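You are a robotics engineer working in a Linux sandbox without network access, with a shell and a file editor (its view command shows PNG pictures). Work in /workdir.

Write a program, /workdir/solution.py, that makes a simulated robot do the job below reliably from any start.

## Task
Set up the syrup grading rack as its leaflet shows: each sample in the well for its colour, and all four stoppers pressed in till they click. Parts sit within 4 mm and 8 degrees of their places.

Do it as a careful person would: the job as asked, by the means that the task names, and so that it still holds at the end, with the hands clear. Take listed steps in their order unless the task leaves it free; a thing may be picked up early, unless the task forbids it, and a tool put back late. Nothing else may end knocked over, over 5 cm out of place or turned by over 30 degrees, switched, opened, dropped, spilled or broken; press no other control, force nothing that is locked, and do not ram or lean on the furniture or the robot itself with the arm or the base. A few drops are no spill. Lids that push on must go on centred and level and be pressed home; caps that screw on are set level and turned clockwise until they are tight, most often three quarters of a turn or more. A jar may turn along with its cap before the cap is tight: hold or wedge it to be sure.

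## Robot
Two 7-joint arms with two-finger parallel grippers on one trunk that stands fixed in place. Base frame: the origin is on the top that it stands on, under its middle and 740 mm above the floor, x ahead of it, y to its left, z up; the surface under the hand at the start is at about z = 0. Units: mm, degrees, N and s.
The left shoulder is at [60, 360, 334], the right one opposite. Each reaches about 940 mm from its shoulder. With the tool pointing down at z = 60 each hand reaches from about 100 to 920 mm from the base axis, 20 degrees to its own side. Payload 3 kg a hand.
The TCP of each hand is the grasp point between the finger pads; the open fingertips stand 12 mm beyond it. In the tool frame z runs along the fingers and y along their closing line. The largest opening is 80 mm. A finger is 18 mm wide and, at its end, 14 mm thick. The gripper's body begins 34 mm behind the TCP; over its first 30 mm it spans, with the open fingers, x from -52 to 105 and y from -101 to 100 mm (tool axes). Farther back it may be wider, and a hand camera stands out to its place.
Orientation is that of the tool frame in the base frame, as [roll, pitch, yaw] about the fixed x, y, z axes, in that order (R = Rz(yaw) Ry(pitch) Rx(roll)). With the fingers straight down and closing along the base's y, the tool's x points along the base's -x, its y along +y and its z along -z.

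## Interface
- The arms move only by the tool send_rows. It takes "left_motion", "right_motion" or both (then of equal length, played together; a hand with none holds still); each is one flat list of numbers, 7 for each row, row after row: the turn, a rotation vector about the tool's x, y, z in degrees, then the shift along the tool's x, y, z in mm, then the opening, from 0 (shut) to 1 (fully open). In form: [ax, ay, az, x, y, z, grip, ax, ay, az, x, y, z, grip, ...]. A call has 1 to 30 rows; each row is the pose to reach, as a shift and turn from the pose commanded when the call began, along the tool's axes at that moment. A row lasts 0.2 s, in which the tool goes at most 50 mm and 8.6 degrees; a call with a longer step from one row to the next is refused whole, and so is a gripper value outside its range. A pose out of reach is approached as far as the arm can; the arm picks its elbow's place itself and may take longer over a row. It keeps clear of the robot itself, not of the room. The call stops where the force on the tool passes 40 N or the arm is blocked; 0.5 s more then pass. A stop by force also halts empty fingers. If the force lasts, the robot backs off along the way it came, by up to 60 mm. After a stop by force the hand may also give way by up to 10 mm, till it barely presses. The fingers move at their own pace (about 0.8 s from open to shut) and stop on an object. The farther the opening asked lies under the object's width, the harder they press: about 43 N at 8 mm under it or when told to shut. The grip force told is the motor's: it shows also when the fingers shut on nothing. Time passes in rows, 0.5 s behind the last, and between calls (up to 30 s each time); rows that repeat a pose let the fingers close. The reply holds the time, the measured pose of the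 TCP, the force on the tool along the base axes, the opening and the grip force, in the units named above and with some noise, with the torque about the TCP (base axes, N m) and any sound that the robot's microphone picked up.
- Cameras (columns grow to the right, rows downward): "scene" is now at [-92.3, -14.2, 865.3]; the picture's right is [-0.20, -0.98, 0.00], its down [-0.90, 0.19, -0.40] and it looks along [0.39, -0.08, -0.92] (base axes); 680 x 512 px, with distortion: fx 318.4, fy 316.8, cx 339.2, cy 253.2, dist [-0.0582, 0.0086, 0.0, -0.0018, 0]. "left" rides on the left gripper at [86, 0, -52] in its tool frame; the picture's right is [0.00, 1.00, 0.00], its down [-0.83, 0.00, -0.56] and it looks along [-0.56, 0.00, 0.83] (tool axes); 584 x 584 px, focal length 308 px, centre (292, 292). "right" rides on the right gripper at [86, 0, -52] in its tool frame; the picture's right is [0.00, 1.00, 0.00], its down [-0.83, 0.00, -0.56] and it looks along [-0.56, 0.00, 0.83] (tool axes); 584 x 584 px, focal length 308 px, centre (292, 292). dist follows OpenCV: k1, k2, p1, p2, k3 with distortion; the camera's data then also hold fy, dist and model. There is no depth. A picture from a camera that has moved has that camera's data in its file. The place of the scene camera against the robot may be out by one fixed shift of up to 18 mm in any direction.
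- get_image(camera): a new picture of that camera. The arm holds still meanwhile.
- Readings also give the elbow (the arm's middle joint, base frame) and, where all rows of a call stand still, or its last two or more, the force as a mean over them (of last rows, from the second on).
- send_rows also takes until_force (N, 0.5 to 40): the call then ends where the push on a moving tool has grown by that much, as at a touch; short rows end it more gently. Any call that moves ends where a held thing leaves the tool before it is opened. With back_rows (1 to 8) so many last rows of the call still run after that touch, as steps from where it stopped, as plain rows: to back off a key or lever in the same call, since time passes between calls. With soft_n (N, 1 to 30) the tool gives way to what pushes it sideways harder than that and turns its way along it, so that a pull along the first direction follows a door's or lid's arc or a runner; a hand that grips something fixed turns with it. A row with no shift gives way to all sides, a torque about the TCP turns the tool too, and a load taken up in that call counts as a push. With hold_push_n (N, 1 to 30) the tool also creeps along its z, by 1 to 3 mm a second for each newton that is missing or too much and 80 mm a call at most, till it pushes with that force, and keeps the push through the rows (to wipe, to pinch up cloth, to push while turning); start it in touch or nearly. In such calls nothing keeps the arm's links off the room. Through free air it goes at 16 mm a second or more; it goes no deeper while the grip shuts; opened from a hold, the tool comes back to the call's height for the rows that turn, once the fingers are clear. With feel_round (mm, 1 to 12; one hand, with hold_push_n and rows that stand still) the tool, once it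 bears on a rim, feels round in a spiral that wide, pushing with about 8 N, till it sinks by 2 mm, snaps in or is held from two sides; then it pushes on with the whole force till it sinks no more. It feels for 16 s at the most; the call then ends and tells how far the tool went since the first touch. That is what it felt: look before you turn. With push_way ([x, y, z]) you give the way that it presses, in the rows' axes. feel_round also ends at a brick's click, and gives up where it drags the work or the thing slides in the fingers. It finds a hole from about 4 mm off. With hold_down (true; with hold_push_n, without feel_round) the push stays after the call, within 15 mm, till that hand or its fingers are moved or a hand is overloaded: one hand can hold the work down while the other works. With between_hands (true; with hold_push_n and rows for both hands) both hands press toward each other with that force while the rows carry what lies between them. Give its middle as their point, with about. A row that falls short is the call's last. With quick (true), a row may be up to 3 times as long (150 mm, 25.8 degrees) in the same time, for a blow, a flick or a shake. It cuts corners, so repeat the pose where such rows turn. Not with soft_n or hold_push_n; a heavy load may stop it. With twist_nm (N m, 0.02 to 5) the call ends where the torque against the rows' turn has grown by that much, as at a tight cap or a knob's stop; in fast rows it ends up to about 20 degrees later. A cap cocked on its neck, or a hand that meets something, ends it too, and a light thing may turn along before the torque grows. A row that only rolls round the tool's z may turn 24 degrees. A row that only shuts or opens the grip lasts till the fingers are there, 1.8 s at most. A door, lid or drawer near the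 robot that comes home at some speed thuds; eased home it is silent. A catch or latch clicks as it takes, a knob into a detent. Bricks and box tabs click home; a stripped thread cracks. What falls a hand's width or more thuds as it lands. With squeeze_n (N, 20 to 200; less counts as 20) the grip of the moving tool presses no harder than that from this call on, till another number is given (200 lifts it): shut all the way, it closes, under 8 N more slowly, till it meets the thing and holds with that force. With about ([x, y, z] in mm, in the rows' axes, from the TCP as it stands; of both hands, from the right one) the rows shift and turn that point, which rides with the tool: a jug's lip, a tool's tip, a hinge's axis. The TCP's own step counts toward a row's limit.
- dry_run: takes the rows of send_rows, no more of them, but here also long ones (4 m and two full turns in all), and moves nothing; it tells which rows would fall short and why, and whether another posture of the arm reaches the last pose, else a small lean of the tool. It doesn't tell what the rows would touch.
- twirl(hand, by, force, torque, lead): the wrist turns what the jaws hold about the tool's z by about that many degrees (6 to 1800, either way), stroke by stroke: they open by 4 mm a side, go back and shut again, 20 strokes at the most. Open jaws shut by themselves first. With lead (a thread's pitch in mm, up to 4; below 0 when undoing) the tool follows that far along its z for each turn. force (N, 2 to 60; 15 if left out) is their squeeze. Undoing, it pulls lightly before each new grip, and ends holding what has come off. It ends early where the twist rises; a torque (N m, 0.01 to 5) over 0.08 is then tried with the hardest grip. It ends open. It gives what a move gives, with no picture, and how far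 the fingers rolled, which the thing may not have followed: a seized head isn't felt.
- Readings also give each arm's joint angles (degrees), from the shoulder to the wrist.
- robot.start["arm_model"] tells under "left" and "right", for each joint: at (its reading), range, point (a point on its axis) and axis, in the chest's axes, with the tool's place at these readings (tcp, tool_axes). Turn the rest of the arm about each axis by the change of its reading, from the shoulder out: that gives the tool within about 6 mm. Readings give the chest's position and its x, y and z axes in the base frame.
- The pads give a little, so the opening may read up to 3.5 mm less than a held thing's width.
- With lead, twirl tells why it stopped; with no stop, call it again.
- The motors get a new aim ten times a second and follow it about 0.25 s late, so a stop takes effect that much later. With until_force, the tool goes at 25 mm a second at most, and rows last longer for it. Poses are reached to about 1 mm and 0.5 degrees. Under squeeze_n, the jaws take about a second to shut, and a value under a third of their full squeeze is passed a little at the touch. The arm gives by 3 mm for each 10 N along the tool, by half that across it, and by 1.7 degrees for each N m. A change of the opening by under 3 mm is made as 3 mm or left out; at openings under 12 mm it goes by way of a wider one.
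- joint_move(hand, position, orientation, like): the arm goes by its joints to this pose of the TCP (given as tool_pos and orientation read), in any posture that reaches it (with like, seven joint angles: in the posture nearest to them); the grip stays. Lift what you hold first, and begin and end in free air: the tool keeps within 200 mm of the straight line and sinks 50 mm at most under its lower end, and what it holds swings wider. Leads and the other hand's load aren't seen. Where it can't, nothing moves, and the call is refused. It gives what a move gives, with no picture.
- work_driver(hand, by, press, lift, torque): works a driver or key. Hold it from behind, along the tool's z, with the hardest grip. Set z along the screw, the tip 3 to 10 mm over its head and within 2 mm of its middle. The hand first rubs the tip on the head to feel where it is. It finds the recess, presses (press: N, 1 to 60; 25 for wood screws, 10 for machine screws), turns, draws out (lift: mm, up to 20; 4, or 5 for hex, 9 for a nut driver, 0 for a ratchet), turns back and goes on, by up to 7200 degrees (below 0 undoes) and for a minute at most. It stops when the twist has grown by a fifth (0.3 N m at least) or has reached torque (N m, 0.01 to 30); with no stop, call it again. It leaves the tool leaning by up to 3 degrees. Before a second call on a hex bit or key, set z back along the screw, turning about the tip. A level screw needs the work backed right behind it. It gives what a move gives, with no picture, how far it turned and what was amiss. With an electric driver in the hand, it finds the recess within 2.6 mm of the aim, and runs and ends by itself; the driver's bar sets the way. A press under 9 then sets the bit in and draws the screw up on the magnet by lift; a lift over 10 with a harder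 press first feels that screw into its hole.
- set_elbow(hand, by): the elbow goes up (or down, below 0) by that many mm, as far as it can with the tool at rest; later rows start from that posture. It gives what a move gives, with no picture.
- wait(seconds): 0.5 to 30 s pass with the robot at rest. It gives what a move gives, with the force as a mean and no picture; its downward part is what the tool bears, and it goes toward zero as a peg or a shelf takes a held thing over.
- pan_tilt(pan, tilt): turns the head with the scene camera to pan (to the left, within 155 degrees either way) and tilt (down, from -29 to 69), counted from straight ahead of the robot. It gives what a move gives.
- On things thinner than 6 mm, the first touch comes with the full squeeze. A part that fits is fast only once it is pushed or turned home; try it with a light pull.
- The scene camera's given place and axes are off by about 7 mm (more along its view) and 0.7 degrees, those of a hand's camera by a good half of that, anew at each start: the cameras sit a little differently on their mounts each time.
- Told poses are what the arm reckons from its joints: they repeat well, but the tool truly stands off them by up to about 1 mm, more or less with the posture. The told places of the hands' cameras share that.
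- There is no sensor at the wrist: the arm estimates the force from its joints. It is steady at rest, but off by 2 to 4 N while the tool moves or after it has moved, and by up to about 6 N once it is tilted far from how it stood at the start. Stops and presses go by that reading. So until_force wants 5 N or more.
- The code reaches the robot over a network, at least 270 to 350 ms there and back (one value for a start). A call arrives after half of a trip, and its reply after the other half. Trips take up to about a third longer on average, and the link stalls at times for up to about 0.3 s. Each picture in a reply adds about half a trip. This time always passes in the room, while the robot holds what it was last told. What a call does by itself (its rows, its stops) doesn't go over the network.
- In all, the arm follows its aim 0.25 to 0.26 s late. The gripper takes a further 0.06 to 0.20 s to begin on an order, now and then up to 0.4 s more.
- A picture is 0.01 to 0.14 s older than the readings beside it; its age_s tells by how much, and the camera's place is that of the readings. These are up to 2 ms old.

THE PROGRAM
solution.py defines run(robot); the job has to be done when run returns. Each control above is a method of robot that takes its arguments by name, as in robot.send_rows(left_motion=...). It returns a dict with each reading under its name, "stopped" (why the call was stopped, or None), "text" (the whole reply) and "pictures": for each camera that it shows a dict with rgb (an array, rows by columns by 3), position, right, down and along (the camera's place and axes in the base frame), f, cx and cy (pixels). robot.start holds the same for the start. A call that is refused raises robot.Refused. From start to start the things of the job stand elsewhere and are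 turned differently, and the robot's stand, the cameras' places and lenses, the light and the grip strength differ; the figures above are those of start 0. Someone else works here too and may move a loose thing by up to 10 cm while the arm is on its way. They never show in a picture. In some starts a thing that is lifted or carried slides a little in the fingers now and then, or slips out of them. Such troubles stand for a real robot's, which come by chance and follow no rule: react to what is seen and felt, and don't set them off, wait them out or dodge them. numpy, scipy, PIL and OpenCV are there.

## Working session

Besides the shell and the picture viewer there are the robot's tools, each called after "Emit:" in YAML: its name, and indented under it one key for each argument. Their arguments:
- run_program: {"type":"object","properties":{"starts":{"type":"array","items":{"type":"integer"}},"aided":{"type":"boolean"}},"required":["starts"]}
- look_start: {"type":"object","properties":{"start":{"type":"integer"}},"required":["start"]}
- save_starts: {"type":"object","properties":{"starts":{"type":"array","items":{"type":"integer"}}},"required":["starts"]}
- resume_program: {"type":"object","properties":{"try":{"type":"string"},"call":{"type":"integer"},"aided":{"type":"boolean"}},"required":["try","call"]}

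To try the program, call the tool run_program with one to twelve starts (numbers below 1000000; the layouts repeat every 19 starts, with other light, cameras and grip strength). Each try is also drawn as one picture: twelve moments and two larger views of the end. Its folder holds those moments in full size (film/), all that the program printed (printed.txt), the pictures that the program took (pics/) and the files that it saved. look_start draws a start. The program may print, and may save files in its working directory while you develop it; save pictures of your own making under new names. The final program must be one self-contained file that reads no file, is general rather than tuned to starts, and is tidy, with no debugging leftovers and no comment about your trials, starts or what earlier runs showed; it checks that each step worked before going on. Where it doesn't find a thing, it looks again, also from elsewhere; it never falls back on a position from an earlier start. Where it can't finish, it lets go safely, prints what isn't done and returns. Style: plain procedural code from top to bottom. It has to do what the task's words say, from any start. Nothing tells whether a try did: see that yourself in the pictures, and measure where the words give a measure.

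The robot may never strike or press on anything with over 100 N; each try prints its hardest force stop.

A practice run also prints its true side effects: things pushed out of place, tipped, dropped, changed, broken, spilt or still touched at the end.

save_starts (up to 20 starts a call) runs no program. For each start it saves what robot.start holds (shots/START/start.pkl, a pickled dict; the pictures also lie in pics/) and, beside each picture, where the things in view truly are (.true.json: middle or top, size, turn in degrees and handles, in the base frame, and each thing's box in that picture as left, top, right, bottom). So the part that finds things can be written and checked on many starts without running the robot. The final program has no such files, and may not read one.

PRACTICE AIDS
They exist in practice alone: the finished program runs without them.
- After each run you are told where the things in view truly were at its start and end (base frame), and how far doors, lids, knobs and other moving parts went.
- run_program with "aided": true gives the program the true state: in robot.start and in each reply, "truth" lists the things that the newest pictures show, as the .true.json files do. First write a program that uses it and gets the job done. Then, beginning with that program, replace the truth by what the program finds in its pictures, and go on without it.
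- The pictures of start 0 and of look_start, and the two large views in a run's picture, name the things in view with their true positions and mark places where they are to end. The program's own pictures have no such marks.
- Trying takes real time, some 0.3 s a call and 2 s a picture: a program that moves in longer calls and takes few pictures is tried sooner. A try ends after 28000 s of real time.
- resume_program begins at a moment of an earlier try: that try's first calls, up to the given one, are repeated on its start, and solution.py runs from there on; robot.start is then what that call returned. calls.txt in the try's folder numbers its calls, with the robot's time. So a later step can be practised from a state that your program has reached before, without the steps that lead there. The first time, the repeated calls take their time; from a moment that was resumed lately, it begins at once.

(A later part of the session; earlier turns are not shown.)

```bash
cd /workdir; cat src/55_find.py src/60_plan.py
```

```text
# ---------------------------------------------------------------- finding the loose things

AREA = np.array([(30.0, -640.0), (560.0, 640.0)])


def paleness(view):
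    """0 on wood, up to 1 on what is white or grey."""
    blue = np.log((view.rgb[..., 2] + 8) / (view.rgb[..., 0] + 8))
    return np.clip((blue - np.percentile(blue[::8, ::8], 25) - 0.15) / 0.5, 0, 1).astype(np.float32)


def darkness(view):
    """0 on wood and its shadows, up to 1 on what is dark brown or black."""
    red = np.log(view.rgb[..., 0] + 10)
    return np.clip((cv2.morphologyEx(red, cv2.MORPH_CLOSE, np.ones((61, 61), np.uint8)) - red - 0.15) / 0.4, 0, 1)


def greenness(view):
    return (view.rgb[..., 1] > 1.05 * np.maximum(view.rgb[..., 0], view.rgb[..., 2])).astype(np.float32)


def laid_out(view, image, things, grid, above=0.0):
    """An image laid out on a grid of points; NaN where it shows the hand, or one of the things above a height."""
    free, pixels = free_pixels(view).copy(), project(view, grid)
    for thing in things:
        blot_thing(free, view, thing, above)
    values = values_at(image, pixels)
    values[values_at(free, pixels) == 0] = np.nan
    return values


def agreed(values):
    """The mean over the pictures (the first axis) that show a place, held down where they are few."""
    return np.nansum(values, 0) / (np.isfinite(values).sum(0) + 1.0)


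def mean_over(image, pattern):
    """The mean of an image under a pattern round each place; NaN where much of that is hidden."""
    pattern = (pattern / np.abs(pattern).sum()).astype(np.float32)
    share = cv2.filter2D(np.isfinite(image).astype(np.float32), -1, np.abs(pattern), borderType=cv2.BORDER_CONSTANT)
    total = cv2.filter2D(np.nan_to_num(image), -1, pattern, borderType=cv2.BORDER_CONSTANT)
    return np.where(share > 0.6, total / np.maximum(share, 0.6), np.nan)


def roundness(colours, ring, offsets):
    """How well the edges round each place follow a ring."""
    down, across = np.gradient(np.sqrt(colours + 30), axis=(0, 1))
    strength = (across ** 2 + down ** 2).sum(-1) + 0.15 ** 2
    angle = 2 * np.radians(bearing(offsets))
    return (mean_over((across ** 2 - down ** 2).sum(-1) / strength, ring * np.cos(angle))
            + mean_over(2 * (across * down).sum(-1) / strength, ring * np.sin(angle))) * 2 / np.pi


def peaks_of(scores, grid, count, apart):
    """The places of the highest scores, some mm apart: (score, place)."""
    scores, peaks = np.nan_to_num(scores, nan=-1.0), []
    for _ in range(count):
        index = np.unravel_index(scores.argmax(), scores.shape)
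        peaks.append((scores[index], grid[index]))
        scores[length(grid - grid[index]) < apart] = -np.inf
    return peaks


def round_spots(views, things, cue, heights, radius, count):
    """Places at one of these heights with a ring of edges of this radius and much of a cue just inside it."""
    pitch = 1.5
    grid, offsets = plan_grid(*AREA, pitch), plan_grid((-18, -18), (18, 18), pitch)
    ring, band = abs(length(offsets) - radius) < 2, abs(length(offsets) - radius + 2) < 1.5
    rings, cues = [], []
    for view in views:
        image = np.dstack([view.rgb, cue(view)])
        flats = [laid_out(view, image, things, grid + height * UP, height * (cue is darkness)) for height in heights]
        rings.append([roundness(flat[..., :3], ring, offsets) for flat in flats])
        cues.append([mean_over(flat[..., 3], band) for flat in flats])
    scores = agreed(np.array(rings)) * (agreed(np.array(cues)) + 0.1)
    grid[..., 2] = np.array(heights)[scores.argmax(0)]
    return peaks_of(scores.max(0), grid, count, 19)


def pale_planes(views, things, grid, heights):
    """How pale the pictures agree each place is, at each of these heights."""
    cues = [(view, paleness(view), things) for view in views]
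    return [agreed(np.array([laid_out(*cue, grid + height * UP) for cue in cues])).astype(np.float32)
            for height in heights]


def strip_spots(views, things, height, yaws, half, near, far, beside):
    """Poses of a long pale strip at a height, from near to far in its own y, with wood at its ends and beside it."""
    grid = plan_grid(*AREA, 2.0)
    plane, scores = pale_planes(views, things, grid, [height])[0], []
    for yaw in yaws:
        x, y, _ = np.moveaxis(plan_grid((-half - 30,) * 2, (half + 30,) * 2, 2.0) @ turn("z", yaw), -1, 0)
        strip = (y >= near) & (y <= far)
        inside, ends = strip & (abs(x) < half), strip & (abs(abs(x) - half - 14) < 10)
        sides = (abs(x) < half) & (np.abs(y[..., None] - beside).min(-1) < 4)
        pattern = inside / inside.sum() - 0.3 * ends / ends.sum() - 0.7 * sides / sides.sum()
        scores.append(cv2.filter2D(plane, -1, pattern.astype(np.float32), borderType=cv2.BORDER_CONSTANT))
    grid[..., 2] = np.array(yaws)[np.argmax(scores, 0)]
    return [(spot * [1, 1, 0], turn("z", spot[2])) for _, spot in peaks_of(np.max(scores, 0), grid, 4, 12)]


def rod_spots(views, things):
    """Places with a thin pale upright rod."""
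    grid, radius = plan_grid(*AREA, 2.0), length(plan_grid((-14, -14), (14, 14), 2.0))
    plane = np.mean(pale_planes(views, things, grid, np.arange(45.0, 130.0, 20.0)), 0)
    scores = mean_over(plane, radius < 3.5) - mean_over(plane, abs(radius - 12) < 2)
    return [spot for _, spot in peaks_of(scores, grid, 4, 15)]


def neck_spots(views, things):
    """Places low over the table or the rack with a small pale thing."""
    grid, radius = plan_grid(*AREA, 2.0), length(plan_grid((-20, -20), (20, 20), 2.0))
    heights = [15.0, 24.0, 34.0, 55.0]
    scores = np.array([mean_over(plane, radius < 7) - mean_over(plane, abs(radius - 18) < 2)
                       for plane in pale_planes(views, things, grid, heights)])
    grid[..., 2] = np.array(heights)[scores.argmax(0)]
    return [spot for _, spot in peaks_of(scores.max(0), grid, 6, 19)]


def first_guesses(kind, views, things):
    """Poses that things of a kind may have."""
    if kind == "leaflet":
        poses = strip_spots(views, things, 0.0, np.arange(-120.0, -59.0, 2.0), 210, 2, 16, [-9])
        return [new_thing(kind, spot, axes) for spot, axes in poses]
    if kind == "plate":
        poses = strip_spots(views, things, 92.0, np.arange(0.0, 180.0, 3.0), 100, -2.5, 2.5, [-12, 12])
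        return [new_thing(kind, spot + 3 * UP, axes) for spot, axes in poses]
    if kind == "hydrometer":
        return [new_thing(kind, spot + 3 * UP) for spot in rod_spots(views, things)]
    if kind == "sample":
        spots = round_spots(views, things, paleness, [SAMPLE_TOP, SAMPLE_TOP + TRAY_FLOOR], 9.0, 8)
        return [new_thing(kind, spot - SAMPLE_TOP * UP, turn("z", yaw)) for _, spot in spots for yaw in (0, 30, 60)]
    return [new_thing(kind, spot) for _, spot in round_spots(views, things, darkness, [15.0, 22.0], 12.0, 8)]


# How far a thing may be off a guess: shifts and turns along its own axes.
SPREADS = {"leaflet": [15, 15, 0.01, 0.01, 0.01, 3], "plate": [6, 6, 4, 3, 0.01, 4],
           "hydrometer": [5, 5, 4, 2, 2, 0.01], "sample": [3, 3, 3, 0.01, 0.01, 20],
           "stopper": [3, 3, 4, 0.01, 0.01, 0.01]}
FALLEN_SPREAD = [5, 5, 5, 8, 8, 12]


def best_of(fits):
    return max(fits, key=lambda found: found.score)


def tipped(toward, tilt):
    return turn("z", toward) @ turn("y", tilt)


def resting(kind, middle, tilt, toward):
    """A thing tipped toward a bearing that rests on the table or a tray with its middle over a place."""
    thing = new_thing(kind, np.zeros(3), tipped(toward, tilt))
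    lowest = np.vstack(parts_of(thing))[:, 2].min()
    thing.origin = (middle - middle_of(thing)) * [1, 1, 0] + (TRAY_FLOOR / 2 - lowest) * UP
    return thing


def fit_stopper(near, sights, nudged=0):
    """A stopper near another, upright or lying in whichever way suits the pictures best.

    So many of the best fits are nudged and fitted again.
    """
    def tried(axes, origin, turns):
        found = fit(new_thing("stopper", origin, axes), sights, [4, 4, 4, turns, turns, 0.01], (3, 2, 1.2))
        return found.score - 0.03 * (turns > 1), found

    fits = [tried(near.axes, near.origin, 12)]
    for tilt, toward in [(0, 0), (180, 0), *product((60, 90, 135), range(0, 360, 24 if nudged else 40))]:
        guess = resting("stopper", near.origin, tilt, toward)
        fits.append(tried(guess.axes, np.r_[near.origin[:2], guess.origin[2]], 12 if tilt % 180 else 0.01))
    for _, found in sorted(fits, key=lambda entry: -entry[0])[:nudged]:
        fits += [tried(found.axes @ spin(13 * way(angle)), found.origin, 12) for angle in range(0, 360, 60)]
    return max(fits, key=lambda entry: entry[0])[1]


def fit_fallen(near, sights):
    """A sample or the hydrometer that lies about as given, rolled and shifted as suits the pictures best."""
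    rolls = (0, 30, 60) if near.kind == "sample" else (0,)
    guesses = [new_thing(near.kind, near.origin + shift * near.axes[:, 2], near.axes @ turn("z", roll))
               for shift, roll in product((0, -7, 7), rolls)]
    return best_of(fit(guess, sights, FALLEN_SPREAD, (5, 3, 2, 1.2)) for guess in guesses)


def distinct(fits):
    """The fits that are the best at their place, the surest first."""
    found = []
    for thing in sorted(fits, key=lambda thing: -thing.score):
        if all(length(middle_of(thing) - middle_of(other)) > 19 for other in found):
            found.append(thing)
    return found


def find(kind, views, things):
    """Things of a kind that the pictures show apart from the known ones, the surest first."""
    fits, reaches = [], (4, 2.5, 1.5) if kind in ("sample", "hydrometer") else (10, 5, 3)
    for guess in first_guesses(kind, views, things):
        sights = sights_of(guess, views, things)
        fits.append(fit_stopper(guess, sights) if kind == "stopper" else fit(guess, sights, SPREADS[kind], reaches))
    return distinct(fits)


def find_fallen(kind, views, things):
    """Samples or a hydrometer that have fallen over, the surest first."""
    pale, fits = [thing for thing in things if thing.kind != "rack"], []
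    if kind == "sample":
        spots = [(spot, 66.0, np.arange(0.0, 360.0, 20.0)) for spot in neck_spots(views, pale)]
    else:
        spots = [(spot + height * UP, 60.0, bearing(axes[:, 0]) + np.array([0.0, 180.0])) for height in (10.0, 30.0)
                 for spot, axes in strip_spots(views, pale, height, np.arange(0.0, 180.0, 4.0), 58, -4, 4, [-15, 15])]
    for spot, along, bearings in spots:
        guesses = [new_thing(kind, spot - along * way(toward), tipped(toward, 90)) for toward in bearings]
        sights = sights_of(new_thing("stopper", spot), views, things)
        rough = best_of(fit(guess, sights, FALLEN_SPREAD, (7, 4, 2.5)) for guess in guesses)
        sights = plain_sights(rough, views, things, 0.55)
        fits += [fit_fallen(rough, sights)] if len(sights) > 1 else []
    return distinct([found for found in fits if cloud_of(found)[:, 2].min() > -6])


def hue_of(bottle, sights):
    """The hue of a sample as logarithms of red over green and green over blue, without glints.

    It is taken at the shoulder, which tints the glass. A fallen one shows only its side, where the colour is fuller.
    """
    height, strength = (53.0, 1.0) if bottle.axes[2, 2] > 0.8 else (28.0, 0.35)
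    normals = way(np.arange(0.0, 360.0, 10.0)) @ bottle.axes.T
    points, hues = bottle.origin + 13 * normals + height * bottle.axes[:, 2], [np.zeros((0, 2))]
    for view, free in sights:
        pixels = project(view, points)
        shown = (values_at(free, pixels) > 0) & (normals @ unit(view.eye - points.mean(0)) > -0.15)
        colours = values_at(view.rgb, pixels)[shown]
        hues.append(-np.diff(np.log(colours[colours.min(1) < 190] + 10), axis=1))
    hues = np.vstack(hues)
    return strength * np.median(hues, 0) if len(hues) else np.zeros(2)

# ---------------------------------------------------------------- planning a transfer

LEANS = (0.0, 12.0, -12.0, 22.0, -20.0, 33.0, -28.0, 44.0, 51.0)
HOPELESS = 380.0  # the cost from which a plan isn't worth trying


def tips_below(lean):
    """How far the fingers' lowest corners are under the TCP."""
    return 12 * np.cos(np.radians(lean)) + 9.5 * abs(np.sin(np.radians(lean)))


def tilt_of(thing):
    return np.degrees(np.arccos(np.clip(thing.axes[2, 2], -1, 1)))


def grasps_for(thing, search):
    """Ways to take a thing: (tool pose, width between the fingers, how far they sweep it sideways, cost).

    The search is "coarse", "fine" for tight corners, or "sweep" for a thing that the hand can't centre on.
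    """
    up, yaw, fallen = thing.axes[:, 2], bearing(thing.axes[:, 0]), 15 < tilt_of(thing) < 168
    any_way = np.arange(0.0, 360.0, {"coarse": 15.0, "fine": 5.0, "sweep": 7.5}[search])
    if fallen and search != "sweep":
        any_way = bearing(up) + np.array([0.0, 180.0])
    # Each hold: headings, a point on the thing's axis, how far the fingertips reach under it, width and cost.
    holds = {"sample": [(yaw + np.arange(4) * 90.0, 45.0, 10.0, 30.0, 0.0),
                        (yaw + np.arange(4) * 90.0, 45.0, 2.0, 30.0, 6.0), (any_way, 68.0, 6.0, 19.2, 22.0)],
             "stopper": [(any_way, 0.0, 5.5, 23.0, 0.0)] + [(any_way, 0.0, 2.5, 23.0, 6.0)] * (search != "sweep"),
             "hydrometer": [(any_way, 108.0, 10.0, 7.4, 0.0)],
             "plate": [(yaw + np.arange(2) * 180.0, 80.0, 16.0, 4.0, 0.0),
                       (yaw + np.arange(2) * 180.0, 80.0, 4.0, 4.0, 8.0)]}[thing.kind]
    if fallen and thing.kind == "sample":
        holds = [(any_way, along, under, 30.0, 7.0 - under) for along in (32.0, 38.0) for under in (7.0, 2.0)]
        holds += [(any_way + 90, SAMPLE_TOP / 2, under, SAMPLE_TOP, 17.0 - under) for under in (7.0, 2.0)]
    if fallen and thing.kind == "hydrometer":
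        holds = [(any_way, along, 4.0, 7.4, (108 - along) / 3) for along in (108.0, 96.0, 84.0)]
    leans = {"coarse": LEANS, "fine": np.arange(-36.0, 60.0, 3.0), "sweep": np.arange(-30.0, 55.0, 5.0)}[search]
    grasps = []
    for headings, along, under, width, cost in holds:
        point = thing.origin + along * up
        tips = max(3.0, point[2] - under - 3 * (1 - up[2] ** 2))
        for heading, lean, aside in product(headings, leans, (-23, -12, 0, 12, 23) if search == "sweep" else (0,)):
            spot = point + (7 if search == "coarse" else 9) * np.sin(np.radians(lean)) * way(heading)
            spot = spot + aside * way(heading + 90)
            pose = np.r_[spot[:2], tips + tips_below(lean), heading, lean]
            grasps.append((pose, width, abs(aside), cost + abs(aside)))
    return grasps


def hold_of(thing, pose):
    """Where a thing lies in the tool's frame once the fingers have centred it at a pose."""
    axes = tool_axes(pose[3], pose[4])
    origin = axes.T @ (thing.origin - pose[:3]) - [0, axes[:, 1] @ (middle_of(thing) - pose[:3]), 0]
    return Record(thing=thing, origin=origin, axes=axes.T @ thing.axes, taken_at=pose)


def by_its_ends(hold):
    return hold.thing.kind == "sample" and abs(hold.axes[1, 2]) > 0.5


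def upright_lean(hold):
    return np.degrees(np.arctan2(hold.axes[0, 2], -hold.axes[2, 2]))


def at_home(job, kind, well):
    return next((thing for thing in job.things if thing.home and (thing.kind, thing.well) == (kind, well)), None)


def seat_of(job, kind, well):
    """Where a thing's origin is once it sits in the rack."""
    bottle = at_home(job, "sample", well)
    if kind == "stopper" and bottle:
        return bottle.origin + (SAMPLE_TOP + CAP_HALF) * bottle.axes[:, 2]
    spot = {"hydrometer": HOLE, "plate": SLOT}.get(kind) or WELLS[well]
    return job.rack.axes @ np.r_[spot, RACK_FLOOR] + job.rack.origin


def settings_in_rack(job, hold):
    """Tool poses that set what is held into its seat, each with a cost."""
    thing, lean = hold.thing, upright_lean(hold)
    if not -44 < lean < 63 or by_its_ends(hold):
        return []
    step = {"sample": 90, "plate": 180}.get(thing.kind, 30)
    yaw = bearing(job.rack.axes[:, 0]) - (bearing(tool_axes(0, lean) @ hold.axes[:, 0]) if step > 30 else 0)
    seat = seat_of(job, thing.kind, thing.well)
    return [(np.r_[seat - tool_axes(heading, lean) @ hold.origin, heading, lean], 0.0)
            for heading in yaw + np.arange(0, 360, step)]


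def settings_on_table(job, hold):
    """Tool poses that put what is held on a bare place, as nearly upright as the hand allows, each with a cost.

    What can't be stood up like this, and has no rest halfway as a stopper has, is laid with its top toward free room.
    """
    upright, kind, settings = upright_lean(hold), hold.thing.kind, []
    lean = np.clip(upright, -24.0, 50.0) if kind == "stopper" else np.clip(upright, -40.0, 63.0)
    cost = 0.9 * max(60.0, abs(upright - lean)) - 30
    flat = by_its_ends(hold) or kind != "stopper" and abs(upright - lean) > 4
    if flat:
        lean, cost = hold.taken_at[4] if by_its_ends(hold) else upright - np.copysign(90.0, upright), 100.0
    cloud = (CLOUDS[kind] @ hold.axes.T + hold.origin) @ tool_axes(0, lean).T
    height = max(TRAY_FLOOR + 1 - cloud[:, 2].min(), tips_below(lean) + 3)
    for spot, open_to in job.bare:
        for heading in open_to - bearing(tool_axes(0, lean) @ hold.axes[:, 2]) if flat else range(0, 360, 60):
            place = spot - turn("z", heading) @ cloud.mean(0)
            settings.append((np.r_[place[:2], height, heading, lean], cost))
    return settings


def pose_cost(pose, opening, points):
    """What speaks against a pose at a thing: little room round the hand, and lean."""
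    gap = gap_at(hand_boxes(opening), pose, points)
    return np.inf if gap < 1.5 else 60 / gap + 0.2 * abs(pose[4]) + 0.004 * pose[4] ** 2


def posture_cost(arm, joints):
    """What speaks against a posture: joints near their ends, a stretched arm, and an elbow near the mast."""
    if joints is None:
        return np.inf
    hinges = forward(arm, joints)[2]
    off_mast = length(np.linspace(hinges[3], hinges[4], 9)[:, :2]).min()
    return 40 / spare_range(arm, joints) + max(0.0, 75 - joints[3]) * 0.2 + max(0.0, 148 - off_mast) * 1.5


def near_points(points, place, radius=260.0):
    return points[length(points[:, :2] - place[:2]) < radius]


def repeat_cost(job, arm, pose):
    """Grasps like ones that were tried before come last."""
    cost = 0.0
    for other_arm, other in job.tried:
        if other_arm is arm:
            apart = length(np.r_[(other[:3] - pose[:3]) / 14, wrap(other[3] - pose[3]) / 20, (other[4] - pose[4]) / 8])
            cost += 100 / (1 + 6 * apart ** 2) + 6 * (length(other[:3] - pose[:3]) < 40)
    return cost


def picks_for(job, arm, thing, grasps):
    """The best ways for an arm to take a thing, in order."""
    points, rough, picks = near_points(obstacles(job, arm, thing), thing.origin), [], []
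    for pose, width, aside, extra in grasps:
        axes = tool_axes(*pose[3:])
        if box_gap(GUARD, pose[:3], axes, job.body, -np.inf) > 1 \
                and box_gap(hand_boxes(0)[6:], pose[:3], axes, cloud_of(thing)) > 3:
            openings = [(min(80.0, width + 2 * aside + play), 60 / play) for play in (18.0, 9.0)]
            cost, opening = min((pose_cost(pose, opening, points) + cramped, opening) for opening, cramped in openings)
            rough.append(Record(arm=arm, grasp=headings_for(arm, pose), width=width, opening=opening,
                                hold=hold_of(thing, pose), cost=cost + extra + repeat_cost(job, arm, pose)))
    for pick in sorted(rough, key=lambda pick: pick.cost):
        if np.isfinite(pick.cost) and len(picks) < 60:
            pick.joints = natural_joints(arm, pick.grasp)
            pick.cost += posture_cost(arm, pick.joints)
            picks += [pick] * (pick.joints is not None)
    return sorted(picks, key=lambda pick: pick.cost)


def ranked_settings(arm, pick, settings, points, known):
    """The poses to set a thing down that have room and lie in reach, with their costs, the best first."""
    ranked = []
    for pose, extra in settings:
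        key = (arm.hand, pick.width, *pose.round())
        if key not in known:
            known[key] = pose_cost(pose, min(80.0, pick.width + 9), near_points(points, pose))
            if np.isfinite(known[key]):
                known[key] += posture_cost(arm, natural_joints(arm, pose))
        pose = headings_for(arm, pose)
        ranked.append((extra + known[key] + 0.02 * abs(pose[3] - pick.grasp[3]), pose))
    return sorted((entry for entry in ranked if np.isfinite(entry[0])), key=lambda entry: entry[0])


def way_out(job, plan, points):
    """The way from a grasp to where the hand is free to rise: straight up, or on a slant out of a tight corner.

    It has poses, the postures at their end and high over it, and a cost if a joint comes near its end on the way.
    """
    arm, grasp, thing = plan.arm, plan.grasp, plan.hold.thing
    points, boxes = near_points(points, grasp, 360.0), np.concatenate([hand_boxes(plan.opening), load_box(plan.hold)])
    room = min(gap_at(boxes[:-1], grasp, points), 9.0) - 1.0
    lifted = shifted(grasp, (18 if thing.kind == "stopper" else 45) * UP)
    slants = [far * way(grasp[3] + angle) for far in (45, 95) for angle in (0, 180, 45, -45, 135, -135, 90, -90)]
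    for slant in [np.zeros(3)] + slants:
        hover = shifted(lifted, slant + 28 * UP) if slant.any() else shifted(grasp, 55 * UP)
        slanted, upward = leg(lifted, hover, 14.0), leg(hover, at_height(hover, HIGH))
        poses = leg(grasp, lifted, 8.0) + slanted
        if all(gap_at(boxes[:-1], pose, points) > room for pose in poses + upward) \
                and all(gap_at(boxes, pose, points) > 2 for pose in slanted * bool(slant.any())):
            joints = posture_after(arm, plan.joints, poses, points)
            above = None if joints is None else posture_above(job, arm, hover, joints)
            if above is not None:
                return Record(poses=[grasp] + poses, joints=joints, above=above,
                              cost=8 * max(0.0, 8 - least_spare(arm, plan.joints, poses + upward[:4])))
    return None


def best_transfer(job, thing, settings_for, search, like=None):
    """The best plan for taking a thing and setting it down that the arm's model can follow, or None.

    Like an earlier plan, it keeps to that one's arm and about to its grasp.
    """
    plans, known, ways, points = [], {}, {}, {arm.hand: obstacles(job, arm, thing) for arm in job.arms}
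    grasps = [grasp for grasp in grasps_for(thing, search) if like is None
              or abs(wrap(grasp[0][3] - like.grasp[3])) < 16 and abs(grasp[0][4] - like.grasp[4]) < 7]
    for arm in job.arms if like is None else [like.arm]:
        picks = picks_for(job, arm, thing, [grasp for grasp in grasps if settings_for(job, hold_of(thing, grasp[0]))])
        for pick in picks[:40]:
            for cost, pose in ranked_settings(arm, pick, settings_for(job, pick.hold), points[arm.hand], known)[:3]:
                plans.append(Record(**{**vars(pick), "cost": pick.cost + cost}, setting=pose, settings_for=settings_for,
                                    search=search, out=None))
    while plans:
        plans.sort(key=lambda plan: -plan.cost)
        plan = plans.pop()
        if id(plan.hold) not in ways:
            ways[id(plan.hold)] = way_out(job, plan, points[plan.arm.hand])
        out = ways[id(plan.hold)]
        if out is not None and plan.out is None:
            plan.out, plan.above, plan.cost = out.poses, out.above, plan.cost + out.cost
            plans.append(plan)
        elif out is not None:
            boxes = np.concatenate([hand_boxes(max(plan.width, 30.0)), load_box(plan.hold)])
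            plan.carry, _ = find_route(plan.arm, out.joints, plan.out[-1], plan.setting, points[plan.arm.hand], boxes)
            if plan.carry is not None:
                return plan
    return None


def cheapest_plan(job, thing):
    """A plan straight into the rack if there is a good one, else one that puts the thing where it is easier to take.

    Returns its cost and the plan, which is None if there is none worth trying.
    """
    options = [(settings_in_rack, "coarse", 0.0), (settings_in_rack, "fine", 0.0)]
    if thing.kind == "stopper":
        options += [(settings_on_table, "coarse", 40.0), (settings_on_table, "sweep", 50.0)]
    elif thing.kind != "plate":
        options += [(settings_on_table, "fine", 10.0 if tilt_of(thing) > 15 else 60.0)]
    least, best = HOPELESS, None
    for settings_for, search, extra in options:
        plan = best_transfer(job, thing, settings_for, search) if least > 70 + extra else None
        if plan is not None and plan.cost + extra < least:
            least, best = plan.cost + extra, plan
    return least, best


def plan_for(job, thing):
    """The cheapest plan for a thing, or one that first puts aside a loose neighbour that is much in the way."""
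    cost, plan = cheapest_plan(job, thing)
    apart = {"sample": 170, "hydrometer": 170, "stopper": 70}
    neighbours = [other for other in job.things if other is not thing and not other.in_rack and cost > 160
                  and length(other.origin - thing.origin) < apart.get(other.kind, 0)]
    for other in sorted(neighbours, key=lambda other: length(other.origin - thing.origin)):
        without = Record(**{**vars(job), "things": [rest for rest in job.things if rest is not other]})
        if cheapest_plan(without, thing)[0] < cost - 40:
            aside = best_transfer(job, other, settings_on_table, "coarse")
            if aside is not None and aside.cost < HOPELESS / 2:
                return aside
    if plan is None:
        raise Setback(f"neither hand gets at the {thing.kind} at {thing.origin.round()}")
    return plan
```

```bash
cd /workdir; cat src/70_stock.py; cat src/80_job.py
```

```text
# ---------------------------------------------------------------- taking stock

# The left hand's poses for pictures of the table. The right hand mirrors them.
STATIONS = np.array([(343, 380, 322, 0, 20), (430, 250, 322, 0, 20), (330, 250, 322, 0, 32), (343, 120, 322, 0, 20)])
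SHIFTS = [(25, -60, -40, -25, -4), (-10, 60, -20, 30, 6), (50, -20, -50, 0, -14)]  # of the stations, for more looks
COUNTS = {"plate": 1, "sample": 4, "hydrometer": 1, "stopper": 4}
HUES = np.array([(0.14, 0.41), (0.33, 0.17), (0.11, 0.01), (0.0, 0.0)])  # yellow, orange, red-brown, black


def pictures_from(job, arm, poses):
    views = []
    for pose in poses:
        try:
            bring_hand(job, arm, pose)
            views.append(look(job, arm))
        except Setback as setback:
            print("a view is left out:", setback)
    return views


def survey(job, shift=0):
    """Pictures of the whole table from both hands."""
    return [view for arm in sorted(job.arms, key=lambda arm: arm.parked)
            for view in pictures_from(job, arm, (STATIONS + shift) * [1.0, arm.side, 1, arm.side, 1])]


def rack_at(pose):
    return new_thing("rack", pose[:3], turn("z", pose[3]))


def with_rack(job, rack, thing):
    """The origin and the axes that a thing in the rack has with the rack at another pose."""
    change = rack.axes @ job.rack.axes.T
    return change @ (thing.origin - job.rack.origin) + rack.origin, change @ thing.axes


def fit_rack(job, guess, views, reaches=(5, 3, 2, 1.2)):
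    others = [new_thing(thing.kind, *with_rack(job, guess, thing)) if thing.in_rack else thing
              for thing in job.things if thing is not job.rack]
    return fit(guess, sights_of(guess, views, others), [4, 4, 0.01, 0.01, 0.01, 2], reaches)


def move_rack(job, rack):
    for thing in job.things:
        if thing.in_rack:
            thing.origin, thing.axes = with_rack(job, rack, thing)
    job.rack.origin, job.rack.axes = rack.origin * [1, 1, 0], turn("z", bearing(rack.axes[:, 0]))


def spot_rack_in(views, yaws):
    """Each picture's best match of the rack anywhere on the table, the surest first."""
    spotted = [spot_rack(view, np.r_[330.0, view.eye[1]], np.array([190, 300]), yaws) for view in views]
    return sorted(spotted, key=lambda entry: -entry[0])


def find_rack_again(job, views):
    """Updates the rack's pose if it has clearly moved, with a wider search if it isn't near where it was."""
    unmoved, fits = fit_rack(job, job.rack, views, ()), [fit_rack(job, job.rack, views)]
    if max(unmoved.score, fits[0].score) < 0.42:
        yaws = bearing(job.rack.axes[:, 0]) + np.arange(-45.0, 46.0, 3.0)
        for (_, pose), along in product(spot_rack_in(views, yaws)[:4], range(-36, 37, 9)):
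            fits.append(fit_rack(job, rack_at(pose + np.r_[along * way(pose[3]), 0]), views))
    if best_of(fits).score > unmoved.score + 0.12:
        move_rack(job, best_of(fits))


def get_bearings(job, shift):
    """Finds the rack and calibrates both hand cameras on it. Returns the pictures of the table."""
    views = survey(job, shift)
    score, pose = (spot_rack_in(views, np.arange(0.0, 360.0, 4.0)) or [(0.0, None)])[0]
    if score < 0.7:
        raise Setback("the rack isn't in sight")
    job.rack = rack_at(pose)
    job.things = [job.rack] + find("leaflet", views, [job.rack])[:1]
    for arm in sorted(job.arms, key=lambda arm: arm.parked):
        out = pose[:3] - arm.shoulder
        spot = arm.shoulder + unit(out) * max(length(out), 380.0) + 190 * UP
        close = pictures_from(job, arm, [np.r_[spot, bearing(out) + angle, 0] for angle in (-80, 0, 80)])
        pose = calibrate(arm, close + [view for view in views if view.arm is arm], pose)
    move_rack(job, rack_at(pose))
    return views


def fit_in_rack(job, thing, views):
    """A thing at its seat: all the way down, unless the pictures clearly show it caught higher up."""
    seat = new_thing(thing.kind, seat_of(job, thing.kind, thing.well), job.rack.axes)
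    sights = sights_of(seat, views, [other for other in job.things if other is not thing and other is not job.rack])
    # Each state: shift along the rack, height, tilt along the rack, and lean across it.
    states = [(0, 0, 0, 0), (0, 12, 0, 0), (0, 24, 0, 0)]
    spreads = {"sample": ([1, 1, 0.01, 0.01, 0.01, 2], [1, 1, 5, 0.01, 0.01, 2]),
               "plate": ([1, 0.5, 0.01, 1.5, 0.3, 0.3], [5, 0.5, 1, 2, 0.7, 0.3])
               }.get(thing.kind, ([1, 1, 0.01, 2, 2, 0.01], [2, 2, 5, 5, 5, 0.01]))
    if thing.kind == "stopper":
        states = [(0, 0, 0, 0), (0, 9, 0, 0), (0, 0.5, 180, 0),
                  (0, 5, 30, 0), (0, 5, 0, 30), (0, 5, -30, 0), (0, 5, 0, -30)]
    if thing.kind == "plate":
        states = [(shift, 12 * abs(np.sign(shift)), -7 * np.sign(shift), lean)
                  for shift in (0, 6, -6, 15, -15, 26, -26) for lean in (-3, 0, 3)]
    fits = []
    for shift, height, tilt, lean in states:
        guess = new_thing(seat.kind, seat.origin + seat.axes @ [shift, 0, height], seat.axes @ turn("xy", (lean, tilt)))
        found = fit(guess, sights, spreads[bool(height)], (4, 2.5, 1.2), floor=RACK_TOP + 1)
        fits.append((found.score - 0.08 * bool(height), found))
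    return max(fits, key=lambda entry: entry[0])[1]


def check_seat(job, thing, views):
    """Notes if a thing that was put into the rack is home. Tells if it is there at all."""
    found = fit_in_rack(job, thing, views)
    off = found.origin - seat_of(job, thing.kind, thing.well)
    thing.home = found.score > 0.3 and abs(off[2]) < 3.5 and length(off) < 5 and tilt_of(found) < 7 and thing.pressed
    thing.origin, thing.axes = found.origin - off[2] * thing.home * UP, found.axes
    return found.score > 0.3


def assign_wells(job, bottles, views):
    """Gives each loose sample the well for its colour."""
    hues = np.array([hue_of(bottle, sights_of(bottle, views, job.things)) for bottle in bottles]).reshape(-1, 2)
    taken = [thing.well for thing in job.things if thing.kind == "sample" and thing.in_rack]
    wells = min(permutations(set(range(4)) - set(taken), len(bottles)),
                key=lambda wells: ((hues - job.hues[list(wells)]) ** 2).sum())
    for bottle, well, hue in zip(bottles, wells, hues):
        bottle.well = well
        if len(bottles) == 4:
            job.hues[well] = hue


def clutter_in(views):
    """Points on what is green in all pictures, and so no part of the job."""
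    grid, cues, points = plan_grid(AREA[0], AREA[1] + [0, 100], 10.0), [greenness(view) for view in views], []
    for height in range(15, 125, 20):
        values = np.array([laid_out(view, cue, [], grid + height * UP) for view, cue in zip(views, cues)])
        points.append(grid[(np.nansum(values, 0) > 1.9) & (np.nansum(1 - values, 0) < 0.5)] + height * UP)
    return np.vstack(points)


def open_bearings(job, spot, points):
    """The bearings from a place toward which a hand can lean far over."""
    def open_for(pose):
        return gap_at(hand_boxes(48.0), pose, points) > 7 \
            and min(posture_cost(arm, natural_joints(arm, pose)) for arm in job.arms) < 8

    return np.array([toward for toward in range(0, 360, 20)
                     if any(open_for(np.r_[spot + 20 * (UP + way(toward)), toward + half_turn, lean])
                            for half_turn, lean in ((0, 48), (180, -29)))], float)


def bare_places(job, views):
    """A few places in easy reach with nothing but plain wood round them, each with its open bearings."""
    grid, disc = plan_grid((180, -480), (440, 480), 3.0), length(plan_grid((-39, -39), (39, 39), 3.0)) < 39
    flats = [laid_out(view, np.log(view.rgb[..., 1] + 10), [], grid) for view in views]
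    edges = [mean_over(np.minimum(np.hypot(*np.gradient(flat)), 0.1) ** 2, disc) for flat in flats]
    rough = (np.nansum(edges, 0) + 0.001) / (np.isfinite(edges).sum(0) + 0.1)
    points = np.vstack([cloud_of(thing) for thing in job.things] + [job.body, job.clutter])
    spots = [spot for _, spot in peaks_of(-rough, grid, 10, 50)]
    spots.sort(key=lambda spot: -min(120.0, length(points[:, :2] - spot[:2]).min()))
    return [(spot, open_bearings(job, spot, points)) for spot in spots[:5]]


def surest(job, found):
    """The finds that are good enough to go by, the best first. Places where a close look showed nothing count less."""
    for thing in found:
        thing.score -= 0.1 * sum(length(thing.origin - place) < 8 for place in job.doubted)
    return sorted((thing for thing in found if thing.score > 0.33), key=lambda thing: -thing.score)


def strays(job, kind, views):
    """Things of a kind that have fallen into seats which are thought to be empty."""
    filled, found = [(thing.kind, thing.well) for thing in job.things if thing.in_rack], []
    for well in range(COUNTS[kind]):
        if (kind, well) not in filled and (kind != "stopper" or ("sample", well) in filled):
            found.append(fit_in_rack(job, Record(kind=kind, well=well), views))
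            found[-1].well = well
    return [thing for thing in found if thing.score > 0.42]


def find_loose(job, kind, views):
    """The things of a kind that aren't known to be in the rack. Odd places are searched if some are missing."""
    missing = COUNTS[kind] - sum(thing.kind == kind for thing in job.things)
    found = surest(job, find(kind, views, job.things))[:missing] if missing else []
    sure = [thing for thing in found if thing.score > 0.47]
    if len(sure) < missing:
        fallen = find_fallen(kind, views, job.things + sure) if kind in ("sample", "hydrometer") else []
        found = distinct(found + surest(job, fallen + strays(job, kind, views)))[:missing]
    return found


def tray_under(loose):
    """The tray that holds the plate and the hydrometer, if both still stand in it."""
    for plate, hydrometer in product(loose["plate"], loose["hydrometer"]):
        offset = (plate.origin - hydrometer.origin) * [1, 1, 0]
        if abs(length(offset) - 65) < 6 and tilt_of(hydrometer) < 15:
            toward = bearing(plate.axes[:, 1] * (plate.axes[:, 1] @ offset))
            return [new_thing("tray", hydrometer.origin * [1, 1, 0], turn("z", toward - 90))]
    return []


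def take_stock(job, views):
    """Works out from pictures of the table where everything is. Tells if all was found."""
    find_rack_again(job, views)
    trays = [thing for thing in job.things if thing.kind == "tray"]
    job.things = [job.rack] + [thing for thing in job.things if thing.in_rack]
    job.things = [thing for thing in job.things if thing is job.rack or check_seat(job, thing, views)]
    job.things += [leaflet for leaflet in find("leaflet", views, job.things)[:1] if leaflet.score > 0.25]
    job.clutter, loose = clutter_in(views), {}
    for kind in COUNTS:
        loose[kind] = find_loose(job, kind, views)
        job.things += loose[kind]
    assign_wells(job, loose["sample"], views)
    for thing in sum(loose.values(), []):
        at_seat = length(thing.origin - seat_of(job, thing.kind, thing.well)) < 30
        if at_seat and (thing.kind == "stopper" or tilt_of(thing) < 15):
            thing.in_rack, thing.pressed = True, thing.kind != "stopper"
            check_seat(job, thing, views)
    job.things += trays or tray_under(loose)
    job.bare = bare_places(job, views)
    return all(sum(thing.kind == kind for thing in job.things) == count for kind, count in COUNTS.items())


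def look_round(job, views=None):
    """Takes stock, with more pictures from elsewhere if something is missing."""
    views = views or survey(job)
    if len(views) < 4 or not take_stock(job, views):
        views = survey(job, next(job.elsewhere)) + views
        if views:
            take_stock(job, views)

# ---------------------------------------------------------------- moving one part

def close_looks(job, plan):
    """Comes down to a thing and takes pictures of it from a few sides, the last from right over its grasp."""
    arm, hover, views = plan.arm, plan.out[-1], []
    points, boxes = obstacles(job, arm), hand_boxes(plan.opening)
    go_straight(job, arm, hover)
    round_it = [np.r_[0, 0, height, angle, 0] for height in (45, 110) for angle in (40, -40, 22, -22)]
    over_it = [np.r_[ahead * way(hover[3]) + height * UP, 0, 0] for ahead, height in ((80, 40), (60, 90), (0, 70))]
    for changes in [round_it] + [over_it] * (plan.hold.thing.kind != "plate"):
        for change in changes:
            poses = leg(hover, hover + change)
            if all(gap_at(boxes, pose, points) > 6 for pose in poses) \
                    and posture_after(arm, joints_now(job, arm), poses, points) is not None \
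                    and reachable(job, arm, poses):
                follow(job, arm, poses)
                views.append(look(job, arm))
                go_straight(job, arm, hover)
                break
    return views + [look(job, arm)]


def relocate(job, thing, views):
    """Updates a thing's pose from close pictures."""
    sights = sights_of(thing, views, job.things)
    if thing.in_rack:
        found = fit_in_rack(job, thing, views)
    elif thing.kind == "stopper":
        found = fit_stopper(thing, sights, 4)
    elif tilt_of(thing) > 15:
        found = fit_fallen(thing, sights)
        found.axes = tipped(bearing(found.axes[:, 2]), tilt_of(found))  # the fingers will roll it square
    else:
        found = fit(thing, sights, SPREADS[thing.kind], (4, 2.5, 1.5, 1.2))
    if found.score < 0.35 or found.support[-1] < 0.2:
        job.doubted.append(thing.origin)
        raise Setback(f"the {thing.kind} isn't at {thing.origin.round()}")
    thing.origin, thing.axes = found.origin, found.axes


def check_neighbours(job, thing, views):
    """Makes sure that the loose things round a thing still stand where they were."""
    for other in job.things:
        loose = other.kind in COUNTS and not other.in_rack
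        if loose and other is not thing and length(other.origin - thing.origin) < 200:
            sights = plain_sights(other, views, job.things, 0.7)
            if sights and fit(other, sights, SPREADS[other.kind], (3, 2, 1.2)).support.max() < 0.2:
                raise Setback(f"the {other.kind} isn't at {other.origin.round()} any more")


def feasible(job, plan):
    return reachable(job, plan.arm, plan.out[::-1] + plan.out[1:] + plan.carry)


def prepare(job, wanted, wary):
    """Brings a hand over a thing, or over one that is in its way, and returns a plan that suits what it sees there."""
    views = []
    for _ in range(10):
        plan = plan_for(job, wanted)
        arm, thing = plan.arm, plan.hold.thing
        make_room(job, arm)
        if swung(job, arm, plan.above) and feasible(job, plan):
            set_opening(job, arm, plan.opening)
            views = views[-3:] + close_looks(job, plan)
            relocate(job, thing, views)
            if wary:
                check_neighbours(job, thing, views)
            plan = best_transfer(job, thing, plan.settings_for, plan.search.replace("coarse", "fine"), plan)
            if plan is None:
                continue
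            arm.opening = plan.opening
            if feasible(job, plan):
                return plan
        job.tried.append((arm, plan.grasp))
    raise Setback(f"no grasp of the {wanted.kind} is in reach")


def holding(job, arm):
    return arm.load is not None and width_now(job, arm) > arm.load.width / 2


def take(job, plan):
    """Grasps a thing and lifts it. If that fails, the hand leaves by the way it came."""
    arm, thing = plan.arm, plan.hold.thing
    start = shifted(plan.grasp, 18 * UP)
    way_in = [pose for pose in plan.out[::-1] if pose[2] > start[2]] + [start]
    send(job, arm, leg(pose_now(job, arm), plan.out[-1]) + way_in)
    if is_at(job, arm, start, 6):
        send(job, arm, leg(start, plan.grasp, 4.0), until_force=10)
    if is_at(job, arm, plan.grasp, 2.5):
        set_opening(job, arm, 0.0)
    if arm.opening > 0 or abs(width_now(job, arm) + 1 - plan.width) > (12 if plan.search == "sweep" else 3.5):
        set_opening(job, arm, plan.opening)
        follow(job, arm, [pose for pose in plan.out[:-1] if pose[2] > pose_now(job, arm)[2]] + plan.out[-1:])
        raise Setback(f"the fingers didn't get hold of the {thing.kind}")
    arm.load, plan.hold.width = plan.hold, width_now(job, arm)
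    thing.in_rack = thing.home = False
    follow(job, arm, plan.out[1:])


def look_at_load(job, arm):
    """Takes a picture with the load in the hand, and heeds it if the load has slid. Returns the picture."""
    view, hold, thing = look(job, arm), arm.load, arm.load.thing
    if not holding(job, arm):
        raise Setback(f"the {thing.kind} slipped out of the fingers")
    thing.origin, thing.axes = view.place + view.tool @ hold.origin, view.tool @ hold.axes
    sights, pad = plain_sights(thing, [view], [], 0.55), view.place + 3 * view.tool[:, 2]
    if sights and thing.kind != "plate":
        frame = np.array([np.cross(view.tool[:, 1], UP), view.tool[:, 1], UP]).T
        kept = fit(thing, sights, [0.7, 0.3, 0.7, 0.01, 0.7, 0.01], (2, 1.2), frame)
        by_neck = thing.kind == "sample" and width_now(job, arm) < hold.width - 3
        slides = product((0, 4), (0, 20, -20, 45, -45, 90, -90, 180)) if thing.kind == "stopper" else \
            product(np.arange(0, 21, 4) + 16 * by_neck, (0, 7, -7, 15, -15))
        guesses = [new_thing(thing.kind, pad + swivel @ (thing.origin - pad) - drop * UP, swivel @ thing.axes)
                   for drop, swivel in ((drop, spin(angle * frame[:, 1])) for drop, angle in slides)]
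        slid = best_of(fit(guess, sights, [1.5, 0.3, 1.5, 0.01, 5, 0.01], (3, 2, 1.2), frame) for guess in guesses)
        if by_neck or slid.score > kept.score + (0.08 if thing.kind == "stopper" else 0.15):
            thing.origin, thing.axes, hold.width = slid.origin, slid.axes, width_now(job, arm)
            hold.origin, hold.axes = view.tool.T @ (thing.origin - view.place) * [1, 0, 1], view.tool.T @ thing.axes
    return view


def setting_near(job, arm, pose):
    """The tool pose next to this one that seats the load."""
    settings = [setting for setting, _ in settings_in_rack(job, arm.load)]
    if not settings:
        raise Setback(f"the {arm.load.thing.kind} has turned in the fingers")
    setting = min(settings, key=lambda setting: abs(wrap(setting[3] - pose[3])))
    return np.r_[setting[:3], pose[3] + wrap(setting[3] - pose[3]), setting[4]]


def lower(job, arm, height, force, pace=2.5):
    """Straight down to a height of the TCP, or till the push has grown by a force."""
    pose = pose_now(job, arm)
    send(job, arm, leg(pose, at_height(pose, height), max(pace, (pose[2] - height) / 23)), until_force=force)


def feel_round(job, arm):
    """Pushes straight down and feels round for an opening."""
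    down = -UP @ tool_now(job, arm)[1]
    send(job, arm, [pose_now(job, arm)] * 3, hold_push_n=10, feel_round=4, push_way=down.tolist())


def insert(job, arm, setting, depth):
    """Lowers the load into its seat, feeling for the opening if it meets the rim. Tells if it went in."""
    def share_left():
        return (pose_now(job, arm)[2] - setting[2]) / depth

    lower(job, arm, setting[2] - 8, 7)
    if share_left() > 0.62 and holding(job, arm):
        feel_round(job, arm)
        if 2.5 / depth < share_left() < 0.8:
            lower(job, arm, setting[2] - 8, 7)
    return share_left() < 0.62


def release(job, arm):
    """Opens the fingers a little and lifts them off."""
    set_opening(job, arm, min(80.0, arm.load.width + 12))
    arm.load = None
    rise(job, arm, pose_now(job, arm)[2] + 60)


def press_stopper(job, arm, stopper):
    """Presses a stopper with the shut fingertips till it clicks."""
    points = obstacles(job, arm, stopper)
    top = stopper.origin + (CAP_HALF + tips_below(0)) * UP
    poses = [np.r_[top, pose_now(job, arm)[3] + angle, 0.0] for angle in (0, 45, -45, 90, -90, 180)]
    pose = min(poses, key=lambda pose: pose_cost(pose, 0.0, points) + posture_cost(arm, natural_joints(arm, pose)))
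    set_opening(job, arm, 0.0)
    bring_hand(job, arm, shifted(pose, 30 * UP))
    lower(job, arm, pose[2] - 4, 6)
    lower(job, arm, pose[2] - 16, 27, 1.0)
    rise(job, arm, pose[2] + 60)


def hover_at_seat(job, arm, setting, depth):
    """Carries the load to just over its seat. The plate, which would hide its slot, waits beside it if it can."""
    hover = shifted(setting, (depth + 24) * UP)
    beside = shifted(hover, 40 * job.rack.axes[:, 1])
    if arm.load.thing.kind == "plate" and gap_at(carried_boxes(arm), beside, obstacles(job, arm)) > 14 \
            and route_to(job, arm, beside)[0] is not None:
        hover = beside
    travel(job, arm, hover)


def put_in_rack(job, arm, setting):
    """Carries the load to its seat, puts it in and checks it."""
    thing = arm.load.thing
    depth = STOPPER_FOOT - CAP_HALF if thing.kind == "stopper" else RACK_TOP - RACK_FLOOR
    for _ in range(3):
        hover_at_seat(job, arm, setting, depth)
        rack = fit_rack(job, job.rack, [look_at_load(job, arm)])
        if rack.score < 0.3:
            raise Setback("the rack isn't where it was")
        move_rack(job, rack)
        setting, job.clicked = setting_near(job, arm, setting), False
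        go_straight(job, arm, shifted(setting, (depth + 16) * UP), 10.0)
        if insert(job, arm, setting, depth):
            break
        rise(job, arm, setting[2] + depth + 24)
    else:
        raise Setback(f"the {thing.kind} doesn't go in")
    if thing.kind == "stopper" and not job.clicked:
        lower(job, arm, pose_now(job, arm)[2] - 12, 22, 1.5)
    release(job, arm)
    thing.origin, thing.axes, thing.in_rack = seat_of(job, thing.kind, thing.well), job.rack.axes, True
    if thing.kind == "stopper" and not job.clicked:
        press_stopper(job, arm, thing)
    thing.pressed = job.clicked or thing.kind != "stopper"
    if thing.kind != "stopper":
        set_opening(job, arm, 60.0)
    if thing.kind == "plate":
        go_straight(job, arm, shifted(pose_now(job, arm), 70 * UP - 60 * job.rack.axes[:, 1]))
    if not check_seat(job, thing, [look(job, arm)]) or not thing.home:
        raise Setback(f"the {thing.kind} isn't home")


def put_down(job, arm, pose):
    """Sets the load down by touch, about at a pose."""
    travel(job, arm, shifted(pose, 30 * UP))
    lower(job, arm, pose[2] - 10, 5)
    if pose_now(job, arm)[2] > pose[2] + 12 and holding(job, arm):
        raise Setback(f"the {arm.load.thing.kind} doesn't get down at {pose[:2].round()}")
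    release(job, arm)


def places_for_load(job, arm):
    """Where to put the load away, the best first: bare places, unless it is the plate, and where it was taken."""
    points, pick = obstacles(job, arm), Record(width=arm.load.width, grasp=pose_now(job, arm))
    settings = settings_on_table(job, arm.load) if arm.load.thing.kind in ("sample", "stopper") else []
    return [pose for _, pose in ranked_settings(arm, pick, settings, points, {})[:6]] + [arm.load.taken_at]


def put_away(job, arm):
    """Sets down what a hand holds, at worst right where it is."""
    rise(job, arm, pose_now(job, arm)[2] + 40)
    for pose in places_for_load(job, arm):
        try:
            if holding(job, arm):
                return put_down(job, arm, pose)
        except Setback as setback:
            print("looking for another place:", setback)
    if holding(job, arm):
        lower(job, arm, tips_below(pose_now(job, arm)[4]) + 2, 5)
        release(job, arm)


def let_go(job):
    """Puts away what a hand still holds, and takes both hands up."""
    for arm in job.arms:
        try:
            if holding(job, arm):
                put_away(job, arm)
            arm.load = None
            if not arm.parked:
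                rise(job, arm, HIGH)
        except Setback as setback:
            print(setback)


def do_step(job, kind, well, wary):
    """Puts one part into its seat, or one that is hard to take onto a better place."""
    loose = [thing for thing in job.things if thing.kind == kind and not thing.home
             and (thing.well == well or kind == "stopper" and not thing.in_rack)]
    if not loose:
        raise Setback(f"no {kind} for it is in sight")
    thing = max(loose, key=lambda thing: 1000 * thing.in_rack - tilt_of(thing)
                + min(200.0, length(job.body[:, :2] - thing.origin[:2]).min()))
    thing.well = well
    plan = prepare(job, thing, wary)
    job.tried.append((plan.arm, plan.grasp))
    take(job, plan)
    if plan.settings_for is settings_in_rack:
        put_in_rack(job, plan.arm, plan.setting)
    else:
        put_down(job, plan.arm, plan.setting)
        look_round(job)


# ---------------------------------------------------------------- the job

GRADES = ("golden", "amber", "dark", "very dark")
STEPS = ([("sample", well, f"the {grade} sample") for well, grade in enumerate(GRADES)]
         + [("stopper", well, f"the stopper of the {grade} sample") for well, grade in enumerate(GRADES)]
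         + [("hydrometer", 0, "the hydrometer"), ("plate", 0, "the backing plate")])
TRIES = (10, 14, 18)  # for each step, up to the end of each round


def open_steps(job):
    return [step for step in STEPS if at_home(job, *step[:2]) is None]


def next_step(job, tries, limit):
    """The first open step that has tries left. A stopper has to wait for its sample."""
    return next((step for step in open_steps(job)
                 if tries[step] < limit and (step[0] != "stopper" or at_home(job, "sample", step[1]))), None)


def work(job):
    """Takes the leaflet's steps in order and looks round after each setback. Each round ends with a check of all."""
    tries = dict.fromkeys(STEPS, 0)
    for limit in TRIES:
        while step := next_step(job, tries, limit):
            tries[step], before = tries[step] + 1, job.now
            try:
                do_step(job, *step[:2], wary=tries[step] == 1)
            except Setback as setback:
                print(f"{step[2]}: {setback}")
                tries[step] += 3 * (job.now is before)  # with nothing to try, only a few more looks are of use
                let_go(job)
                look_round(job)
        look_round(job)
        if not open_steps(job):
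            return


def run(robot):
    arms = [new_arm(robot.start, hand) for hand in HANDS]
    job = Record(robot=robot, now=robot.start, arms=arms, body=robot_points(arms), things=[], rack=None,
                 hues=HUES.copy(), clutter=np.zeros((0, 3)), bare=[], tried=[], doubted=[], clicked=False,
                 elsewhere=cycle(SHIFTS))
    for shift in [0] + SHIFTS:
        try:
            views = get_bearings(job, shift)
        except Setback as setback:
            print("looking again:", setback)
        else:
            look_round(job, views)
            work(job)
            break
    let_go(job)
    undone = [name for _, _, name in open_steps(job)]
    print("not done: " + ", ".join(undone) if undone else "the rack is set up")
```

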